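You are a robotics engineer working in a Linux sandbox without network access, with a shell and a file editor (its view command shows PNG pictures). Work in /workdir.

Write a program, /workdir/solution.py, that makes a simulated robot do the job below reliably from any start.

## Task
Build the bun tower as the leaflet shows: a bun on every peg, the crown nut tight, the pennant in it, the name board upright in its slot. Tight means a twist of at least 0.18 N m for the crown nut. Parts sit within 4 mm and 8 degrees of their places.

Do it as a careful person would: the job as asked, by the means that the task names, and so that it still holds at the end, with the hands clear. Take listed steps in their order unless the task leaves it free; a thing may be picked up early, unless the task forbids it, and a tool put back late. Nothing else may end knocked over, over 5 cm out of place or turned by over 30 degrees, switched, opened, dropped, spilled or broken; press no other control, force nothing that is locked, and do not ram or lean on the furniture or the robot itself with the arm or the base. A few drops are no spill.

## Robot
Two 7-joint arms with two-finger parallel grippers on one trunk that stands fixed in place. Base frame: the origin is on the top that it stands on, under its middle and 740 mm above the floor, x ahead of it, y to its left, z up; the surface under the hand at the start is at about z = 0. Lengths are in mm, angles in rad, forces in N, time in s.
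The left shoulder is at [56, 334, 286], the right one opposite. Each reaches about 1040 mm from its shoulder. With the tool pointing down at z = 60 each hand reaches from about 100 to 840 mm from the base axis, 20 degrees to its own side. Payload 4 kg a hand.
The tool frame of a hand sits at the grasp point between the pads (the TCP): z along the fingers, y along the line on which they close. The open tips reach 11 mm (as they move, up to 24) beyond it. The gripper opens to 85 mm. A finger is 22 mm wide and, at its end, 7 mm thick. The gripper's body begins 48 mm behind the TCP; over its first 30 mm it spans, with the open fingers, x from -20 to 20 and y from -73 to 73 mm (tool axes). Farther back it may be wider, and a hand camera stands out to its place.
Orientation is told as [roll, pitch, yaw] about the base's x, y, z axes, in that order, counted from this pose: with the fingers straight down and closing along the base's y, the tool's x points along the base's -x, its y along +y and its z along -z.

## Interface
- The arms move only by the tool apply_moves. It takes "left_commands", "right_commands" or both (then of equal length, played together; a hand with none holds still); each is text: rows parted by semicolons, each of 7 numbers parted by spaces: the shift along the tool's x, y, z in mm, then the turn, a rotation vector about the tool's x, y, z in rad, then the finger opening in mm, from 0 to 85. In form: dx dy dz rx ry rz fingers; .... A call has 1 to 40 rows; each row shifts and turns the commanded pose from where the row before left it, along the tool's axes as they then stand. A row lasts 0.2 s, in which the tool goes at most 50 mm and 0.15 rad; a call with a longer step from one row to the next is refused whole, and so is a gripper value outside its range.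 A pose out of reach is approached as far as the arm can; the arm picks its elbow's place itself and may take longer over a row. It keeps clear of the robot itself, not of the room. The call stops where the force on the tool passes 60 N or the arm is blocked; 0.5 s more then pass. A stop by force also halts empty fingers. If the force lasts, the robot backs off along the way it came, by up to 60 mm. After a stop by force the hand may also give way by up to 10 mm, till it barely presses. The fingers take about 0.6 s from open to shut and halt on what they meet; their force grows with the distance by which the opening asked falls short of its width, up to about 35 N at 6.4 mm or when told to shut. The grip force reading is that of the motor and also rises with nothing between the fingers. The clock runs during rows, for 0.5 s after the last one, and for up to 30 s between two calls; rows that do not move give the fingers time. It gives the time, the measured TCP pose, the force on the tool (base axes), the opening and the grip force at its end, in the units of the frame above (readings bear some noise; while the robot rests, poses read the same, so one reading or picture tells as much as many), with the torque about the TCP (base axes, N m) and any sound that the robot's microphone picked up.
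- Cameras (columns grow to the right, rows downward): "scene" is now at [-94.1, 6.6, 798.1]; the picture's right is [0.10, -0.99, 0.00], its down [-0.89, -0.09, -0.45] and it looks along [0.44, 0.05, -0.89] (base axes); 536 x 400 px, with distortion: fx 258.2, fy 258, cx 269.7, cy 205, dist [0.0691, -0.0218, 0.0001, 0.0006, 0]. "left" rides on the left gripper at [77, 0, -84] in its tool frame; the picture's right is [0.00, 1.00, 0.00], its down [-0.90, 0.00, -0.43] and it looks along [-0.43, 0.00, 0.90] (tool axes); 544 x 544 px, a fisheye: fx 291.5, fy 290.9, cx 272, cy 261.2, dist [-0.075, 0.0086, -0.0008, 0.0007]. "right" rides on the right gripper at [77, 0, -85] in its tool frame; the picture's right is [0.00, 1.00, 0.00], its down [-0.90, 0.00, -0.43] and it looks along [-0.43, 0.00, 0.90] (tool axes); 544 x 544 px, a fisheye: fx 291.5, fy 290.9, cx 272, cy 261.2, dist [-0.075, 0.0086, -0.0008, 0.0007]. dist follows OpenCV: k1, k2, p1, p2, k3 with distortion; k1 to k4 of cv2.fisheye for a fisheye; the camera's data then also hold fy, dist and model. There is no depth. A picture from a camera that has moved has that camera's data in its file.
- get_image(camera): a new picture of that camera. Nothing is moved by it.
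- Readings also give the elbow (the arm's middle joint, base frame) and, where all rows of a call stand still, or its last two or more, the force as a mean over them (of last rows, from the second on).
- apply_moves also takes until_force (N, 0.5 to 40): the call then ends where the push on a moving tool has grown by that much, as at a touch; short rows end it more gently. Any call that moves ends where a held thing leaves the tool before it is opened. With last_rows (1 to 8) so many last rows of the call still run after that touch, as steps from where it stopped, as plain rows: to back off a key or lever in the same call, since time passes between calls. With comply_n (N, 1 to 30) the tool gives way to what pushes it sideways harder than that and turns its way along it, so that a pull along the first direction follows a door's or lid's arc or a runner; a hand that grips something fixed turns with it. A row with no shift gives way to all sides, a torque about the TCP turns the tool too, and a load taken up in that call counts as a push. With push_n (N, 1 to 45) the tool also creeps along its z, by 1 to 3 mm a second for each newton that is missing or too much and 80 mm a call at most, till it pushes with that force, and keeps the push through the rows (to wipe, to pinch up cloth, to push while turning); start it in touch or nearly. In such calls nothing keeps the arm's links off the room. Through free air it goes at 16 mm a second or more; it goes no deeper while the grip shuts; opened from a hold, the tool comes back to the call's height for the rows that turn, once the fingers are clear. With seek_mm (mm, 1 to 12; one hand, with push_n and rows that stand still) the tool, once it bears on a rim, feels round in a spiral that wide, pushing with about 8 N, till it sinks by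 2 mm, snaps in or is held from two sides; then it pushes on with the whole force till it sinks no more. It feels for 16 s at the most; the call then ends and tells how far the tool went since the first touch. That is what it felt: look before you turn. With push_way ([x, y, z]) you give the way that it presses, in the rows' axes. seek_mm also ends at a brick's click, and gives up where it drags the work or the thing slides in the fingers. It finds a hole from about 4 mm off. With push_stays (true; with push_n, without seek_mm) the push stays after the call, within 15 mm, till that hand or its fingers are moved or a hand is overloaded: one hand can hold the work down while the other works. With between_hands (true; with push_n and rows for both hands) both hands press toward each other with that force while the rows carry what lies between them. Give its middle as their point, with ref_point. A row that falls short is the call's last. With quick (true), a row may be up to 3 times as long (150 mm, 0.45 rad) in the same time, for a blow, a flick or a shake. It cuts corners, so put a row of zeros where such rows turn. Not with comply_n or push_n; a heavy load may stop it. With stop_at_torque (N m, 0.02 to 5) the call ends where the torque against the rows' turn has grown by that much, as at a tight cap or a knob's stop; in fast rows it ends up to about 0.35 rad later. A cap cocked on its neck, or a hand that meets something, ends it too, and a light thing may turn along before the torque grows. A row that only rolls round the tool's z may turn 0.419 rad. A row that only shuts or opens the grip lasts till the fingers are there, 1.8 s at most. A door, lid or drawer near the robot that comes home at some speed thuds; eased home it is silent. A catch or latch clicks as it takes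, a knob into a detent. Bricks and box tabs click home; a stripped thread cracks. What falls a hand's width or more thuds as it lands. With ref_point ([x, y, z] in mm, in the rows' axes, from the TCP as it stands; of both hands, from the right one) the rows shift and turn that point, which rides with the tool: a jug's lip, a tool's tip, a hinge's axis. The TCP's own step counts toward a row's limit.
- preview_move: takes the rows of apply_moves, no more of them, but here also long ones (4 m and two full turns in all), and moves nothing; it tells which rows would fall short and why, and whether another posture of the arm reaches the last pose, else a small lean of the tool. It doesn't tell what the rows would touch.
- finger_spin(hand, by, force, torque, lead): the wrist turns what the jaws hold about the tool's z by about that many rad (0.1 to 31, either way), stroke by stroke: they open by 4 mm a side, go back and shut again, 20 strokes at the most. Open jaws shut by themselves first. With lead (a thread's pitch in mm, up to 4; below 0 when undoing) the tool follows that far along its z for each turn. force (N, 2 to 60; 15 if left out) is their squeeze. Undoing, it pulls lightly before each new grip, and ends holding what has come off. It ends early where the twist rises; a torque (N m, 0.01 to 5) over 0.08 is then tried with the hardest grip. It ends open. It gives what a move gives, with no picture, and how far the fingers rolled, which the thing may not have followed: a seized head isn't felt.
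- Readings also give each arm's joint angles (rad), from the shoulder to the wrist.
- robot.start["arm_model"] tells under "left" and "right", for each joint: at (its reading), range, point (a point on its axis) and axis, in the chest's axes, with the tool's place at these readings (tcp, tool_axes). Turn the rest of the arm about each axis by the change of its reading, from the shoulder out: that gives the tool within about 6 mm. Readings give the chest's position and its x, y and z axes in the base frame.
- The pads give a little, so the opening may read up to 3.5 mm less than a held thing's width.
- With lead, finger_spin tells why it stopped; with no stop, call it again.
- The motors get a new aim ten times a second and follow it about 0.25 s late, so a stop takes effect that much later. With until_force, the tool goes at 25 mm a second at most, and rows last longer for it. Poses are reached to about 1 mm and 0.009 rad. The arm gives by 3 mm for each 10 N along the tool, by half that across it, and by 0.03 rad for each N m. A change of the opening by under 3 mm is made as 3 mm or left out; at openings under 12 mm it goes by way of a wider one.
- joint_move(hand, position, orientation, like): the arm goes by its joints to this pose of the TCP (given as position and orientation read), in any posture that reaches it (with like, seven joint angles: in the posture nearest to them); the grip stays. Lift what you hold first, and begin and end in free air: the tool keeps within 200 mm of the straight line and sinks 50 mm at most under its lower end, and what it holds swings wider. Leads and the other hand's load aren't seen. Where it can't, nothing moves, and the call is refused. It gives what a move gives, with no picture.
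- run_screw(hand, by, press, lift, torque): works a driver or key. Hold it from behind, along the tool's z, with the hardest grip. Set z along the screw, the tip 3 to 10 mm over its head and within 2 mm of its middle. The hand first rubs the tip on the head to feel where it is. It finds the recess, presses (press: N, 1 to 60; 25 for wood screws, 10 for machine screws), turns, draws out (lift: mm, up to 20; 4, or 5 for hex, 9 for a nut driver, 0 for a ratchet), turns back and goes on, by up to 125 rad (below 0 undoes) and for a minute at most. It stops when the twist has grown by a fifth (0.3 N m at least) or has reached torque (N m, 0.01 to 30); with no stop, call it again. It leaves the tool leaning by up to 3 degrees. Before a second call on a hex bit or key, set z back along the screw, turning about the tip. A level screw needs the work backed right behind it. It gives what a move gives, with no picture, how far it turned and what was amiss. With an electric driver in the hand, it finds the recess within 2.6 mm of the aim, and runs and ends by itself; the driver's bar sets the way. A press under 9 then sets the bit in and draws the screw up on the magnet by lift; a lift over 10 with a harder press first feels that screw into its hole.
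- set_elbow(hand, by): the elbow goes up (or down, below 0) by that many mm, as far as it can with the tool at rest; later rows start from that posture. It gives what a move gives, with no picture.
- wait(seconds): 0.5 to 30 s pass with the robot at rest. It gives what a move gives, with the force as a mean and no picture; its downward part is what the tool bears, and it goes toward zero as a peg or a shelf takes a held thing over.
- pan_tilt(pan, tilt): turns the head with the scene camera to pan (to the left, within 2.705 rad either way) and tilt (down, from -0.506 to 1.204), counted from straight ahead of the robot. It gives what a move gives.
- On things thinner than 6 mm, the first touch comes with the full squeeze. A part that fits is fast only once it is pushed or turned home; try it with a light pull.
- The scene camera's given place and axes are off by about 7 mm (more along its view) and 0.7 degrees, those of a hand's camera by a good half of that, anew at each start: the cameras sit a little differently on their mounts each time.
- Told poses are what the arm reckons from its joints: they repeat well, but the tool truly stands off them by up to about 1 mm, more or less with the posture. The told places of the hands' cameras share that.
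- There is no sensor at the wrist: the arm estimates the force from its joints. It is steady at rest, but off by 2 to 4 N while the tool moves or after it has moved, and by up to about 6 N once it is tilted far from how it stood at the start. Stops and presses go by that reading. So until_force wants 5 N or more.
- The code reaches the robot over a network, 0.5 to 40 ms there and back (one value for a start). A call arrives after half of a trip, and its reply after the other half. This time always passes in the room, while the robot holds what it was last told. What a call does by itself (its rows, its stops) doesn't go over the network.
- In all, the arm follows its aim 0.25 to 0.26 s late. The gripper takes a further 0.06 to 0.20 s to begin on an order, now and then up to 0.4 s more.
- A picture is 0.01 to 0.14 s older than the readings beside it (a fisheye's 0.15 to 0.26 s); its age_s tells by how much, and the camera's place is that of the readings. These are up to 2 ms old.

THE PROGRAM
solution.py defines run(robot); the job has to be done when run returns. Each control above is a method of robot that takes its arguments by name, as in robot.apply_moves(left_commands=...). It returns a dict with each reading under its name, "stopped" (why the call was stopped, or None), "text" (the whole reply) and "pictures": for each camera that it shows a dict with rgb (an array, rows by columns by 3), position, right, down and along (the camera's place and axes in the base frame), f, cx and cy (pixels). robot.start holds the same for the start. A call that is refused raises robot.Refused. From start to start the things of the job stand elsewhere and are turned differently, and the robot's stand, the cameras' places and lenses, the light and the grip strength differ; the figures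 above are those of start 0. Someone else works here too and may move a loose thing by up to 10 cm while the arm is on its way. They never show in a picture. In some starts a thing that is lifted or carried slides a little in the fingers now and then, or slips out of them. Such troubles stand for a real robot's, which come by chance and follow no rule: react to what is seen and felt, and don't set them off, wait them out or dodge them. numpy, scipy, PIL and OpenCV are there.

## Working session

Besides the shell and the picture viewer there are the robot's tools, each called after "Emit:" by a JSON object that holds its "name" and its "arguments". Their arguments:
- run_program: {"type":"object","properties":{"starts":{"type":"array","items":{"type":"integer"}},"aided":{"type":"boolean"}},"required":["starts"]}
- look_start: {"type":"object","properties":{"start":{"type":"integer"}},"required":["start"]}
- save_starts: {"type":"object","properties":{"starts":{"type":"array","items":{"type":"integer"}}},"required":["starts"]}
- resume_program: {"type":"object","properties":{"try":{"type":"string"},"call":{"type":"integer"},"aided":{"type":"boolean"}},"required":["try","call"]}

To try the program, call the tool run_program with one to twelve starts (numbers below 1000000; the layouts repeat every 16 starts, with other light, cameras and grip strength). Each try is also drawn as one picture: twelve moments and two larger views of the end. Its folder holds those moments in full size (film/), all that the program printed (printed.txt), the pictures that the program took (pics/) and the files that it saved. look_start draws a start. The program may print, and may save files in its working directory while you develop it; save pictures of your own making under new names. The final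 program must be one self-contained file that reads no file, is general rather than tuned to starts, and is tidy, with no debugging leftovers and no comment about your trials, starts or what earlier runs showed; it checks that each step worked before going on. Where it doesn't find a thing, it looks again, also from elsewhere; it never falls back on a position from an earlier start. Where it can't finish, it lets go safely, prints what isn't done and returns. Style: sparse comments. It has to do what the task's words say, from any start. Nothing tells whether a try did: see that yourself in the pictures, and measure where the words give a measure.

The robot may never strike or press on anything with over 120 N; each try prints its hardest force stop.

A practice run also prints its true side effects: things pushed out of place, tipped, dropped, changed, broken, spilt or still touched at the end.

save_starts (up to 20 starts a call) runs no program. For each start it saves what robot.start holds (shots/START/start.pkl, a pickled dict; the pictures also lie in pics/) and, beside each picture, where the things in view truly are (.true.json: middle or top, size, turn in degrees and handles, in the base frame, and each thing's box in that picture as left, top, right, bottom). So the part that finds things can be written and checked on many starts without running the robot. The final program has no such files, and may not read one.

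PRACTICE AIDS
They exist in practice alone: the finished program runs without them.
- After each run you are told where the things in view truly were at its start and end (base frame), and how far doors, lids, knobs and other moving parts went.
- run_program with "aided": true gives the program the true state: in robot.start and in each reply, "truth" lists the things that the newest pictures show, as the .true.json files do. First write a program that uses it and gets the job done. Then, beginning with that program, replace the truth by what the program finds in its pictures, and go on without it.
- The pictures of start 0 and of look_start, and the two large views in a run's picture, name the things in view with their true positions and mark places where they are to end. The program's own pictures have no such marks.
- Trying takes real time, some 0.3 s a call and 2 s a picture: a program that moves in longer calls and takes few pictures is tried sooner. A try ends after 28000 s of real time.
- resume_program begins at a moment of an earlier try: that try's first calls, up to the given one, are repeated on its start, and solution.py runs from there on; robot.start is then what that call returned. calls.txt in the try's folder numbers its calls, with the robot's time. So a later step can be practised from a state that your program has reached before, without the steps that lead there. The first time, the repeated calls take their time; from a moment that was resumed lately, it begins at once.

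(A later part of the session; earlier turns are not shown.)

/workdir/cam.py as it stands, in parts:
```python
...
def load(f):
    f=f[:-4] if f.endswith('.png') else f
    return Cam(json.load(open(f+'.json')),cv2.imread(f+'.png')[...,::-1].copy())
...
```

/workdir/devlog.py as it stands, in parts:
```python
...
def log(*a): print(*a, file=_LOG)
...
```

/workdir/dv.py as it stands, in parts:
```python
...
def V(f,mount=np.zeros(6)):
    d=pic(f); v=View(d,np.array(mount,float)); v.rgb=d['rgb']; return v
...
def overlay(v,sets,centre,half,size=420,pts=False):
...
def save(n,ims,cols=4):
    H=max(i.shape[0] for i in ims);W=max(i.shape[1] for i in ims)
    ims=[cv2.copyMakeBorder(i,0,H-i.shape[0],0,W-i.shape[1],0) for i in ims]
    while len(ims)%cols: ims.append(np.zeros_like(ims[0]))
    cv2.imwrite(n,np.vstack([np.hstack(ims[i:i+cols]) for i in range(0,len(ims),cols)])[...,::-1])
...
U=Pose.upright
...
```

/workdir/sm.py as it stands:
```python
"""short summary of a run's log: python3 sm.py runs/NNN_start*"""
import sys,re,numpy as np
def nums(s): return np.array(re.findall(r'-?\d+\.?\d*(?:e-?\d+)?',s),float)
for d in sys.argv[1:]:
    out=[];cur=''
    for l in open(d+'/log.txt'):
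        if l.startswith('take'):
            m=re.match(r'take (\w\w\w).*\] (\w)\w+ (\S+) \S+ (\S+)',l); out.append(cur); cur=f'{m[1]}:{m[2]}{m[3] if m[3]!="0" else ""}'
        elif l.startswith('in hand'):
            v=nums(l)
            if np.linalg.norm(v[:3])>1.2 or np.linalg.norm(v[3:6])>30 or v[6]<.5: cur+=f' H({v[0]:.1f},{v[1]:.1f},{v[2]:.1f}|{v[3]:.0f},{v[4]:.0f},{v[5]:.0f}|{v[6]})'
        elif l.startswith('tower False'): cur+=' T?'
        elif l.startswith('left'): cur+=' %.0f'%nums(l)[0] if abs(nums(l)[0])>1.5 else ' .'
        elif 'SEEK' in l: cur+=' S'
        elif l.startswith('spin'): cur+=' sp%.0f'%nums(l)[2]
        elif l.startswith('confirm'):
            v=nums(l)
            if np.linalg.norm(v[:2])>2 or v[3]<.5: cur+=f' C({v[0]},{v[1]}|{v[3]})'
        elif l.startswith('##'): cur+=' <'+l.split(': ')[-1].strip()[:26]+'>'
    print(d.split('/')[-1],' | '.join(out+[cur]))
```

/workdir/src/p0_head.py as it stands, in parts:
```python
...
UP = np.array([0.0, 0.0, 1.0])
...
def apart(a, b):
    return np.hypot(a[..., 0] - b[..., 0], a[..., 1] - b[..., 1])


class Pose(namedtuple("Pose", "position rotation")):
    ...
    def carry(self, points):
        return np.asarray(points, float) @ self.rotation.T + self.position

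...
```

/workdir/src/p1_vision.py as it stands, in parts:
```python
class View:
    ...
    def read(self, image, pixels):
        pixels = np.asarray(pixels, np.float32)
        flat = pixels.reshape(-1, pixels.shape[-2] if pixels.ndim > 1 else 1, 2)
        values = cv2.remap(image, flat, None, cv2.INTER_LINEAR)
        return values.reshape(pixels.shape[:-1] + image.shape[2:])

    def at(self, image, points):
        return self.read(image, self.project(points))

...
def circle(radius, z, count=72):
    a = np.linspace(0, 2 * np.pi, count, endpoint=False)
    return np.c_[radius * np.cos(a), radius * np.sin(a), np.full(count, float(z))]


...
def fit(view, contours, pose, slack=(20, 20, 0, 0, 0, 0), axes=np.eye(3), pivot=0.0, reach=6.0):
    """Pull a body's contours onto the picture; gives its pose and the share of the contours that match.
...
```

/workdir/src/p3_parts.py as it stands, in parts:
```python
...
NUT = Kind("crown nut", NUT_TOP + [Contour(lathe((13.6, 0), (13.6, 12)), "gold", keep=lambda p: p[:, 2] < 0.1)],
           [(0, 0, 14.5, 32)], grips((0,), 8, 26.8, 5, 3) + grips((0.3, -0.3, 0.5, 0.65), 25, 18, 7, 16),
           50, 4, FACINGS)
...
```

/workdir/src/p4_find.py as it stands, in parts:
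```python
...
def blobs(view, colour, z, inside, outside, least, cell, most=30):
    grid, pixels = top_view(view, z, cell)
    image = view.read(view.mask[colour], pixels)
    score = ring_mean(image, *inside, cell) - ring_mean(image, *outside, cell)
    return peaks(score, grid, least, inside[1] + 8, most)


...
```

Emit:
{"name": "run_program", "arguments": {"starts": [0,9,3,15]}}

```text
start 0: the program ran to its end; ended at 997 s after 370 calls; force stops 0; side effects: none; picture: runs/016_start0/film.png
truly, at the start (base frame, mm): bun tower base middle [384.0, -12.0, 92.0], turned -85.0 degrees; wide tower tier middle [315.0, -244.0, 26.0], turned -62.0 degrees; small tower tier middle [580.0, -403.0, 26.0], turned 44.0 degrees; model bun middle [341.0, 328.0, 16.0], turned -162.0 degrees; model bun middle [217.0, 109.0, 16.0], turned -27.0 degrees; model bun middle [265.0, 371.0, 16.0], turned -176.0 degrees; model bun middle [337.0, 140.0, 16.0], turned 77.0 degrees; model bun middle [195.0, 417.0, 16.0], turned 80.0 degrees; model bun middle [455.0, 193.0, 16.0], turned -79.0 degrees; model bun middle [339.0, 252.0, 16.0], turned -21.0 degrees; model bun middle [219.0, 287.0, 16.0], turned -28.0 degrees; model bun middle [216.0, -65.0, 16.0], turned 177.0 degrees; model bun middle [433.0, 272.0, 16.0], turned -22.0 degrees; model bun middle [570.0, 419.0, 16.0], turned 172.0 degrees; model bun middle [536.0, 237.0, 16.0], turned -3.0 degrees; pennant middle [494.0, -254.0, 43.0], turned 4.0 degrees
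truly, at the end (base frame, mm): bun tower base middle [384.0, -12.0, 92.0], turned -85.0 degrees; wide tower tier middle [394.0, -12.0, 96.0], turned -85.0 degrees; small tower tier middle [394.0, -12.0, 148.0], turned 150.0 degrees; model bun middle [361.0, -51.0, 92.0], turned 127.0 degrees; model bun middle [339.0, 22.0, 40.0], turned 153.0 degrees; model bun middle [434.0, -13.0, 144.0], turned -147.0 degrees; model bun middle [459.0, -6.0, 40.0], turned 81.0 degrees; model bun middle [373.0, -47.0, 144.0], turned -40.0 degrees; model bun middle [346.0, -54.0, 40.0], turned -146.0 degrees; model bun middle [420.0, -70.0, 40.0], turned -31.0 degrees; model bun middle [434.0, -45.0, 92.0], turned 68.0 degrees; model bun middle [409.0, 51.0, 40.0], turned 123.0 degrees; model bun middle [356.0, 22.0, 92.0], turned -78.0 degrees; model bun middle [374.0, 22.0, 144.0], turned 113.0 degrees; model bun middle [427.0, 27.0, 92.0], turned -86.0 degrees; pennant middle [494.0, -254.0, 43.0], turned 4.0 degrees
bun: the right arm stopped on its way
crown nut: it is not where it was
crown nut: no good way to take it was seen
crown nut: it is not where it was
crown nut: it is not where it was
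crown nut: it is not where it was
crown nut: it is not where it was
crown nut: it is not where it was
crown nut: it is not where it was
crown nut: it did not come up
crown nut: it is not where it was
crown nut: it is not where it was
crown nut: it is not where it was
Not done: the crown nut could not be seated.

start 9: the program ran to its end; ended at 1390 s after 483 calls; force stops 0; side effects: none; picture: runs/016_start9/film.png
truly, at the start (base frame, mm): bun tower base middle [374.0, -291.0, 92.0], turned -94.0 degrees; wide tower tier middle [83.0, -549.0, 26.0], turned 47.0 degrees; small tower tier middle [464.0, -673.0, 26.0], turned -155.0 degrees; model bun middle [174.0, -164.0, 16.0], turned 135.0 degrees; model bun middle [305.0, -106.0, 16.0], turned -2.0 degrees; model bun middle [120.0, 128.0, 16.0], turned -81.0 degrees; model bun middle [211.0, 116.0, 16.0], turned -117.0 degrees; model bun middle [348.0, 180.0, 16.0], turned -130.0 degrees; model bun middle [343.0, 33.0, 16.0], turned -164.0 degrees; model bun middle [434.0, -60.0, 16.0], turned -60.0 degrees; model bun middle [215.0, 194.0, 16.0], turned -162.0 degrees; model bun middle [580.0, 41.0, 16.0], turned -130.0 degrees; model bun middle [126.0, -44.0, 16.0], turned -26.0 degrees; model bun middle [213.0, -71.0, 16.0], turned 52.0 degrees; model bun middle [494.0, 87.0, 16.0], turned 66.0 degrees; pennant middle [369.0, -533.0, 43.0], turned -25.0 degrees
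truly, at the end (base frame, mm): bun tower base middle [374.0, -294.0, 92.0], turned -95.0 degrees; wide tower tier middle [385.0, -295.0, 96.0], turned 180.0 degrees; small tower tier middle [385.0, -295.0, 148.0], turned -85.0 degrees; model bun middle [410.0, -237.0, 40.0], turned 159.0 degrees; model bun middle [449.0, -301.0, 40.0], turned -126.0 degrees; model bun middle [369.0, -331.0, 144.0], turned -90.0 degrees; model bun middle [422.0, -332.0, 92.0], turned 165.0 degrees; model bun middle [425.0, -290.0, 144.0], turned -35.0 degrees; model bun middle [400.0, -358.0, 40.0], turned 72.0 degrees; model bun middle [331.0, -329.0, 40.0], turned -154.0 degrees; model bun middle [362.0, -262.0, 144.0], turned 114.0 degrees; model bun middle [349.0, -258.0, 92.0], turned -159.0 degrees; model bun middle [422.0, -259.0, 92.0], turned 123.0 degrees; model bun middle [336.0, -253.0, 40.0], turned -74.0 degrees; model bun middle [350.0, -331.0, 92.0], turned 20.0 degrees; pennant middle [386.0, -318.0, 223.0], turned -87.0 degrees
bun: the fingers did not close on it
bun: it is not where it was
bun: it is not where it was
name board: no good way to take it was seen
name board: it was set down to be taken another way
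name board: no good way to take it was seen
name board: it is not where it was
name board: it is not where it was
name board: it is not where it was
name board: it is not where it was
name board: it is not where it was
name board: no good way to take it was seen
name board: it is not where it was
name board: it is not where it was
name board: no good way to take it was seen
Not done: the name board could not be seated.

start 3: the program ran to its end; ended at 803 s after 318 calls; force stops 0; side effects: none; picture: runs/016_start3/film.png
truly, at the start (base frame, mm): bun tower base middle [195.0, -65.0, 92.0], turned -84.0 degrees; wide tower tier middle [271.0, -305.0, 26.0], turned -87.0 degrees; small tower tier middle [471.0, -399.0, 26.0], turned -85.0 degrees; model bun middle [61.0, 172.0, 16.0], turned -4.0 degrees; model bun middle [425.0, -105.0, 16.0], turned 31.0 degrees; model bun middle [231.0, 138.0, 16.0], turned 74.0 degrees; model bun middle [326.0, 343.0, 16.0], turned -172.0 degrees; model bun middle [400.0, 8.0, 16.0], turned -33.0 degrees; model bun middle [354.0, 118.0, 16.0], turned -15.0 degrees; model bun middle [458.0, 338.0, 16.0], turned -64.0 degrees; model bun middle [216.0, 339.0, 16.0], turned -26.0 degrees; model bun middle [489.0, 152.0, 16.0], turned 67.0 degrees; model bun middle [208.0, 227.0, 16.0], turned 179.0 degrees; model bun middle [465.0, 263.0, 16.0], turned 54.0 degrees; model bun middle [380.0, 261.0, 16.0], turned -58.0 degrees; pennant middle [437.0, -305.0, 43.0], turned -3.0 degrees
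truly, at the end (base frame, mm): bun tower base middle [195.0, -65.0, 92.0], turned -84.0 degrees; wide tower tier middle [206.0, -65.0, 96.0], turned 11.0 degrees; small tower tier middle [206.0, -65.0, 148.0], turned 46.0 degrees; model bun middle [231.0, -123.0, 40.0], turned 19.0 degrees; model bun middle [150.0, -31.0, 40.0], turned -100.0 degrees; model bun middle [269.0, -57.0, 40.0], turned 35.0 degrees; model bun middle [177.0, -38.0, 144.0], turned 144.0 degrees; model bun middle [220.0, -2.0, 40.0], turned -43.0 degrees; model bun middle [157.0, -108.0, 40.0], turned -82.0 degrees; model bun middle [196.0, -104.0, 144.0], turned -168.0 degrees; model bun middle [249.0, -94.0, 92.0], turned -30.0 degrees; model bun middle [163.0, -36.0, 92.0], turned 3.0 degrees; model bun middle [235.0, -22.0, 92.0], turned 174.0 degrees; model bun middle [244.0, -53.0, 144.0], turned 131.0 degrees; model bun middle [177.0, -107.0, 92.0], turned -123.0 degrees; pennant middle [437.0, -305.0, 43.0], turned -3.0 degrees
crown nut: no good way to take it was seen
crown nut: it was set down to be taken another way
crown nut: it is not where it was
crown nut: it is not where it was
crown nut: it is not where it was
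crown nut: it is not where it was
crown nut: it is not where it was
crown nut: it is not where it was
crown nut: it is not where it was
crown nut: it is not where it was
crown nut: it is not where it was
crown nut: it is not where it was
Not done: the crown nut could not be seated.

start 15: the program ran to its end; ended at 842 s after 319 calls; force stops 0; side effects: none; picture: runs/016_start15/film.png
truly, at the start (base frame, mm): bun tower base middle [273.0, -572.0, 92.0], turned -90.0 degrees; wide tower tier middle [43.0, -778.0, 26.0], turned 4.0 degrees; small tower tier middle [291.0, -926.0, 26.0], turned -16.0 degrees; model bun middle [36.0, -579.0, 16.0], turned -157.0 degrees; model bun middle [5.0, -156.0, 16.0], turned -37.0 degrees; model bun middle [443.0, -318.0, 16.0], turned 77.0 degrees; model bun middle [456.0, -200.0, 16.0], turned 7.0 degrees; model bun middle [164.0, -404.0, 16.0], turned -24.0 degrees; model bun middle [307.0, -389.0, 16.0], turned 89.0 degrees; model bun middle [205.0, -264.0, 16.0], turned -50.0 degrees; model bun middle [170.0, -177.0, 16.0], turned -118.0 degrees; model bun middle [236.0, -83.0, 16.0], turned 86.0 degrees; model bun middle [341.0, -122.0, 16.0], turned -54.0 degrees; model bun middle [4.0, -498.0, 16.0], turned 139.0 degrees; model bun middle [315.0, -310.0, 16.0], turned -148.0 degrees; pennant middle [290.0, -807.0, 43.0], turned 16.0 degrees
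truly, at the end (base frame, mm): bun tower base middle [273.0, -572.0, 92.0], turned -89.0 degrees; wide tower tier middle [284.0, -572.0, 96.0], turned 17.0 degrees; small tower tier middle [284.0, -572.0, 148.0], turned 54.0 degrees; model bun middle [304.0, -632.0, 40.0], turned -157.0 degrees; model bun middle [279.0, -612.0, 144.0], turned -179.0 degrees; model bun middle [232.0, -610.0, 40.0], turned -146.0 degrees; model bun middle [329.0, -596.0, 92.0], turned -50.0 degrees; model bun middle [303.0, -510.0, 40.0], turned 66.0 degrees; model bun middle [348.0, -570.0, 40.0], turned -155.0 degrees; model bun middle [239.0, -548.0, 92.0], turned 142.0 degrees; model bun middle [260.0, -617.0, 92.0], turned 92.0 degrees; model bun middle [252.0, -548.0, 144.0], turned 4.0 degrees; model bun middle [321.0, -555.0, 144.0], turned -89.0 degrees; model bun middle [308.0, -527.0, 92.0], turned -68.0 degrees; model bun middle [231.0, -535.0, 40.0], turned 33.0 degrees; pennant middle [293.0, -591.0, 223.0], turned -65.0 degrees
bun: it did not come up
bun: the right arm stopped on its way
bun: the right arm stopped on its way
name board: it is not where it was
name board: it is not where it was
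The bun tower is built.
```

```bash
cd /workdir && python3 sm.py runs/016_start*; for n in 15 3; do grep -E "^confirm" runs/016_start$n/log.txt | sed 's/.*\] [0-9.]* //' | tr '\n' ' '; echo; done
```

```text
016_start0  | bun:l 8 8 S . | bun:l . | bun:r <the right arm stopped on i> | bun:l . | bun:l 10 10 S . C(-2.3,2.0|0.98) | bun:l 7 . | wid:r0.45 24 . | bun:l . | bun:l . | bun:l H(-0.4,-0.4,3.7|3,-3,-0|0.89) . | bun:r . | sma:r H(-0.2,0.5,-2.3|-12,-7,-0|0.85) . | bun:l0.25 . | bun:l . | bun:l0.45 H(-1.7,-0.6,-3.8|39,-142,0|0.6) . | cro:l <it is not where it was> <no good way to take it was> | cro:l <it is not where it was> | cro:l <it is not where it was> | cro:l <it is not where it was> | cro:l <it is not where it was> | cro:l <it is not where it was> | cro:l <it is not where it was> | cro:l <it did not come up> | cro:l <it is not where it was> | cro:l <it is not where it was> | cro:l <it is not where it was> <the crown nut could not be>
016_start15  | bun:r0.25 H(-0.1,0.3,1.6|59,33,-0|0.63) 10 2 | bun:r0.45 . | bun:r0.25 . | bun:r0.25 . | bun:r0.25 <it did not come up> | bun:r0.25 7 . | wid:r0.45 99 52 . C(0.4,-2.4|0.97) | bun:r0.45 H(-0.4,-0.6,3.4|155,-41,0|0.64) 6 4 4 S 2 C(-3.1,2.3|0.78) | bun:r0.45 . C(-2.0,-1.3|0.61) | bun:r0.25 . | bun:r . | sma:r . | bun:r . | bun:r . | bun:r0.25 <the right arm stopped on i> | bun:r0.45 <the right arm stopped on i> | bun:r0.45 H(-0.3,-0.3,0.3|-25,22,0|0.6) . | cro:r 2 2 S . sp206 sp203 sp202 | pen:r H(0.8,1.8,-2.7|12,-15,26|0.61) . C(2.6,-4.7|0.58) | nam:r0.1 <it is not where it was> | nam:r0.1 <it is not where it was> | nam:r0.1 T? 12 12 S -8 C(-0.2,-2.6|0.22) <## The bun tower is built.>
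016_start3  | bun:r . | bun:l 10 8 . | bun:l . | bun:l 10 10 S . C(-1.4,1.7|0.96) | bun:r 8 8 S . C(-2.6,-0.3|0.95) | wid:r0.45 . | bun:r . | bun:l . | bun:l . | bun:r0.25 . | sma:r . | bun:l . | bun:l . | bun:l . <no good way to take it was> | cro:r0.3 <it was set down to be take> | cro:l <it is not where it was> | cro:l <it is not where it was> | cro:l <it is not where it was> | cro:r <it is not where it was> | cro:l <it is not where it was> | cro:l <it is not where it was> | cro:l <it is not where it was> | cro:l <it is not where it was> | cro:l <it is not where it was> | cro:l <it is not where it was> <the crown nut could not be>
016_start9  | bun:r0.25 7 7 S . | bun:l <the fingers did not close > | bun:l <it is not where it was> | bun:l 8 8 S . | bun:l . | bun:r 7 . | bun:r . | wid:r0.45 . | bun:l0.25 . | bun:r0.25 . | bun:r . | bun:r . | sma:r . | bun:r . | bun:r0.25 <it is not where it was> | bun:r . | bun:r . | cro:r 2 2 S . sp205 sp202 sp199 C(-0.1,-3.6|0.65) | pen:r . C(0.5,-6.3|0.72) <no good way to take it was> | nam:r0.2 <it was set down to be take> <no good way to take it was> | nam:r0.2 <it is not where it was> | nam:l0.2 <it is not where it was> | nam:l0.2 <it is not where it was> | nam:l0.2 <it is not where it was> | nam:l0.2 <it is not where it was> <no good way to take it was> | nam:l0.2 <it is not where it was> | nam:r0.2 <it is not where it was> <no good way to take it was> <the name board could not b>
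[0.2] [-1.3] [0.5] [1.2] [1.1] [ 1.1 53.2] [ 1.1 57.4] [ 1.1 60.1] [ 1.1 60. ] [ 1.1 61.6] [ 1.1 61.6 23.4] [ 1.1 61.6 22.4] [ 1.1 61.6 21.6] [ 1.1 61.6 22.1] [ 1.1 61.6 22.1] [ 1.1 61.6 22.1] [ 0.5 61.6 22.1] 
[5.3] [4.8] [4.8] [8.2] [8.2] [ 8.2 46.8] [ 8.2 47.1] [ 8.2 53.4] [ 8.2 58. ] [ 8.2 55.9] [ 8.2 55.9 17.1] [ 8.2 55.9 16.5] [ 8.2 55.9 14.8] [ 8.2 55.9 16.4] 
```

View /workdir/runs/016_start15/film.png

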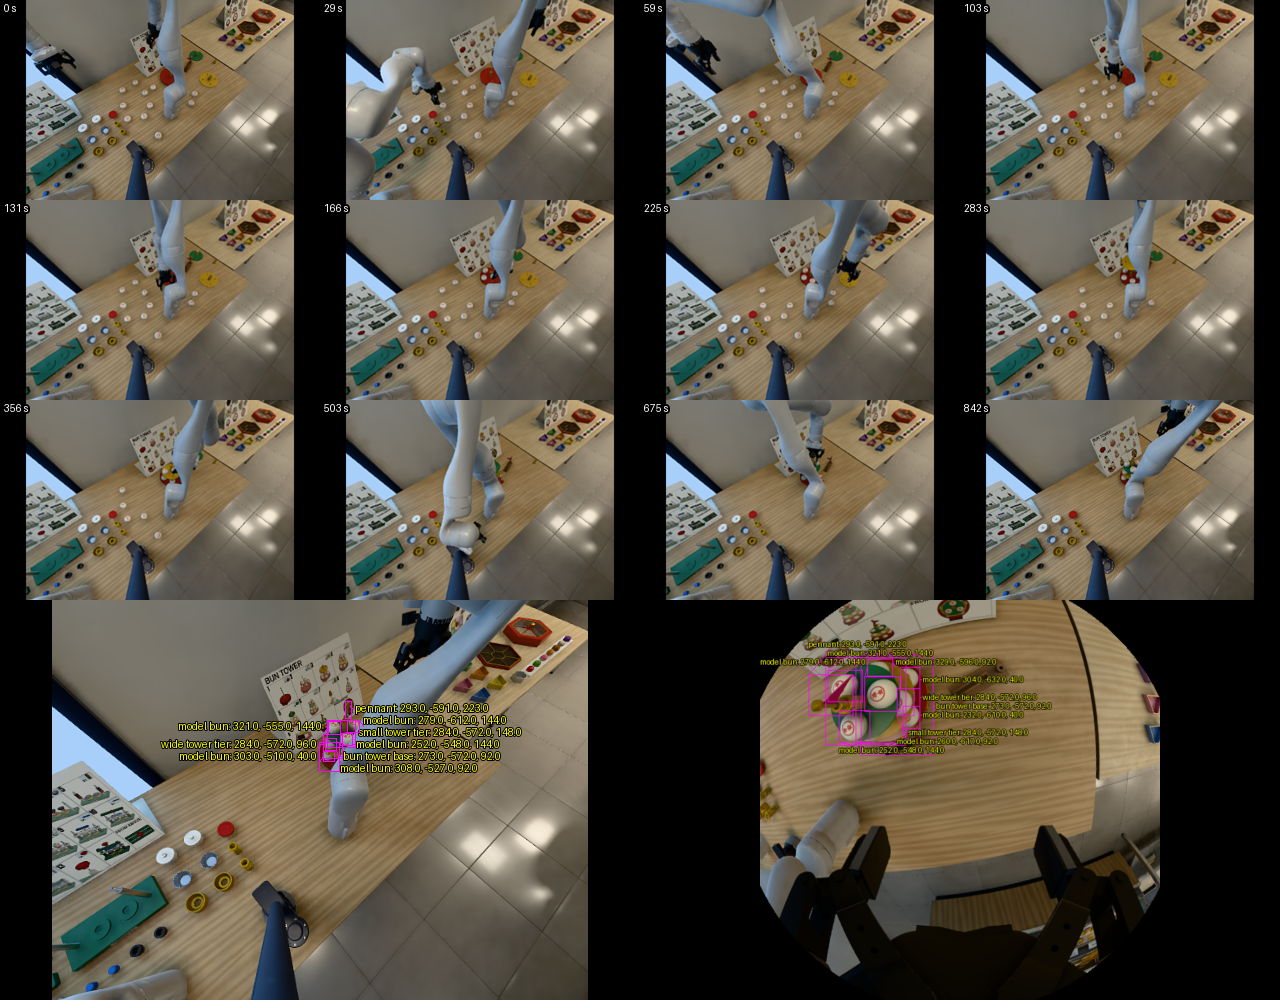

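```bash
cd /workdir && grep -h -B1 -E "^## .*(come up|stopped on|not close)" runs/016_start*/log.txt | grep -v "^--" | cut -c1-330; echo; grep -h -E "SEEK|^spin" runs/016_start{9,15}/log.txt | sed 's/err.*SEEK//' | cut -c1-260 | tail -12; grep -h -A12 "H(\|3.7\] \[" runs/016_start0/log.txt | grep -E "^(in hand|left|confirm)" | head -4
```

```text
  189 r [338.4  21.4 106.8] err [0.8 1.  0.7] [2 0 6] F [ 0.3 -2.   1.3] g 6.1 q -0.2 0.8 1.7  stopped in row 14 (right hand): the held thing left the tool; the commanded pose is now the measured one
## bun: the right arm stopped on its way
  870 l [ 112.7 -148.6   86.5] err [-0.2  0.5 -0.2] [ 1 -2 -6] F [-0.8 -1.9 -0.7] g 0.0 q 0.2 0.8 0.0  stopped in row 5 (left hand): the held thing left the tool; the commanded pose is now the measured one
## crown nut: it did not come up
  220 r [  36.4 -582.9   86.6] err [-0.3 -0.9  0. ] [-9  0  1] F [ 0.  -0.6  0.9] g 5.0 q 0.6 0.7 0.6  stopped in row 5 (right hand): the held thing left the tool; the commanded pose is now the measured one
## bun: it did not come up
  502 r [  -1.3 -134.7   94.4] err [ 1.2 -0.4 61.8] [ 3 -3  0] F [0.  0.4 1.3] g 62.0 q -1.0 1.0 -0.4  right hand out of reach, approached as far as the arm can: row 23 (row 23: the arm would meet the robot's body; short by 18.0 mm and 0.0 rad)
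## bun: the right arm stopped on its way
  504 r [ -22.4 -128.8   90.2] err [22.7 -6.2 66.1] [ 181  100 -523] F [-0.1  0.5  1.3] g 62.0 q -1.0 1.0 -0.4  right hand out of reach, approached as far as the arm can: row 2 (row 2: the arm would meet the robot's body; short by 5.0 mm and 0.087 rad)
## bun: the right arm stopped on its way
  160 l [433.1 -61.   98.1] err [-0.4 -0.5  2.5] [-1 -1  0] F [-0.2 -1.7  0.6] g 62.0 q 0.3 1.0 0.2  
## bun: the fingers did not close on it

  134 r [ 448.7 -300.4   50.6]  the right tool went since the first touch: [-0.3, 0.2, -7.2] | stopped in row 2 (right hand): it sank and bears again, or is held from two sides; the commanded pose is now the measured one
  186 l [ 409.8 -233.1   51.6]  the left tool went since the first touch: [-0.1, 0.8, -7.6] | stopped in row 2 (left hand): it sank and bears again, or is held from two sides; the commanded pose is now the measured one
  618 r [ 384.4 -295.9  208.1]  the right tool went since the first touch: [0.1, -3.4, -0.4]
spin [ 383.7 -295.4  204.9] None 12.601
spin [ 384.4 -295.7  201.7] None 12.601
spin [ 384.5 -295.4  199.2] the twist at the wrist rose to the torque asked for 12.2
  335 r [ 315.4 -526.2  103.2]  the right tool went since the first touch: [-2.5, 1.6, -1.3]
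  560 r [ 284.4 -572.3  208.9]  the right tool went since the first touch: [-0.1, -0.5, -0.3] | stopped in row 2 (right hand): it sank and bears again, or is held from two sides; the commanded pose is now the measured one
spin [ 284.2 -571.8  206. ] None 12.601
spin [ 284.  -571.4  203.4] None 12.601
spin [ 283.5 -571.3  201.5] the twist at the wrist rose to the torque asked for 12.252
  830 r [ 171.  -576.2   39.3]  the right tool went since the first touch: [-4.3, -4.0, -20.3] | stopped in row 2 (right hand): it sank and bears again, or is held from two sides; the commanded pose is now the measured one
left -0.3
confirm [-0.3 -0.9  0. ] 1.0 [ 5.5 47.5]
in hand [-0.4 -0.4  3.7] [ 2.6 -3.2 -0. ] 0.89
left 0.3
```

```bash
cd /workdir && cat >> dv.py <<'E'
import re
def mounts(run):
    L=open(f'/workdir/runs/{run}/log.txt').read()
    return {a:np.array(re.findall(r'look %s \[([^\]]*)\]'%a[0],L)[-1].split(),float) for a in ('left','right')}
def tool(v):
    p,ax=v.told; c=np.array([[0,1,0],[-.9028,0,-.4301],[-.4301,0,.9028]]).T
    R=ax@c.T; return Pose(p-R@np.array([77,0,-84.5]),R)
def views(run,test=lambda T:True,lo=0,hi=9999):
    M=mounts(run)
    for f in sorted(glob.glob(f'/workdir/runs/{run}/pics/*t.png')):
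        k=int(f.split('/')[-1].split('_')[0])
        if not lo<=k<=hi: continue
        d=json.load(open(f[:-4]+'.json')); ax=np.array([d[q] for q in ('right','down','along')]).T
        class W: told=(np.array(d['position']),ax)
        T=tool(W)
        if test(T):
            v=V(f,M[f[:-4].split('_')[-1]]); v.k=k; v.T=T; yield v
def note(*a): pass
def label(im,t):
    im=np.ascontiguousarray(im); cv2.putText(im,str(t),(3,14),0,.45,(0,255,255),1); return im
E
grep -h "^take crown" runs/016_start{0,3}/log.txt | cut -c1-60 | uniq | head -8; grep -h -A8 "^install crown" runs/016_start{9,15}/log.txt | grep left | tr '\n' ' '
cat > t18.py <<'E'
from dv import *
ims=[]
for run,lo in (('016_start0',290),('016_start3',285)):
    for v in list(views(run,lambda T:abs(T.position[2]-97)<12,lo))[:4]:
        c=(v.T@U((0,0,97))).position*(1,1,0)
        B=blobs(v,"brass",14,(0,11),(25,35),0.5,2,6); t=f'{v.k} b{len(B)}'
        sets=[]
        for place in B:
            if apart(place,c)<25:
                pose,share=fit(v,NUT.contours,U(place),(6,6,0,0,0,0),reach=4)
                bore,top=(v.at(v.light,pose.carry(circle(*ring,12))).mean() for ring in ((1.5,31),(7,32)))
                t+=f' s{share:.2f} {bore:.2f}/{top:.2f} br{v.share("brass",pose.carry(circle(7,32))):.2f}'; sets=[(k.points,pose) for k in NUT.contours]
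        ims.append(label(overlay(v,sets,c+UP*16,32,340),t))
save('v/a.png',ims)
E
python3 t18.py
```

```text
take crown nut [ 112.3 -148.7    0. ] left 0 -1.31 0.8
take crown nut [ 113.  -148.6    0. ] left 0 -1.31 0.8
take crown nut [ 112.3 -148.6    0. ] left 0 -1.31 0.8
take crown nut [ 112.2 -148.7    0. ] left 0 -1.31 0.8
take crown nut [ 112.6 -148.3    0. ] left 0 -1.31 0.8
take crown nut [ 112.5 -148.9    0. ] left 0 -1.31 0.8
take crown nut [ 112.4 -148.8    0. ] left 0 -1.31 0.8
take crown nut [ 112.2 -148.8    0. ] left 0 -1.31 0.8
left 1.6 left 1.7 
```

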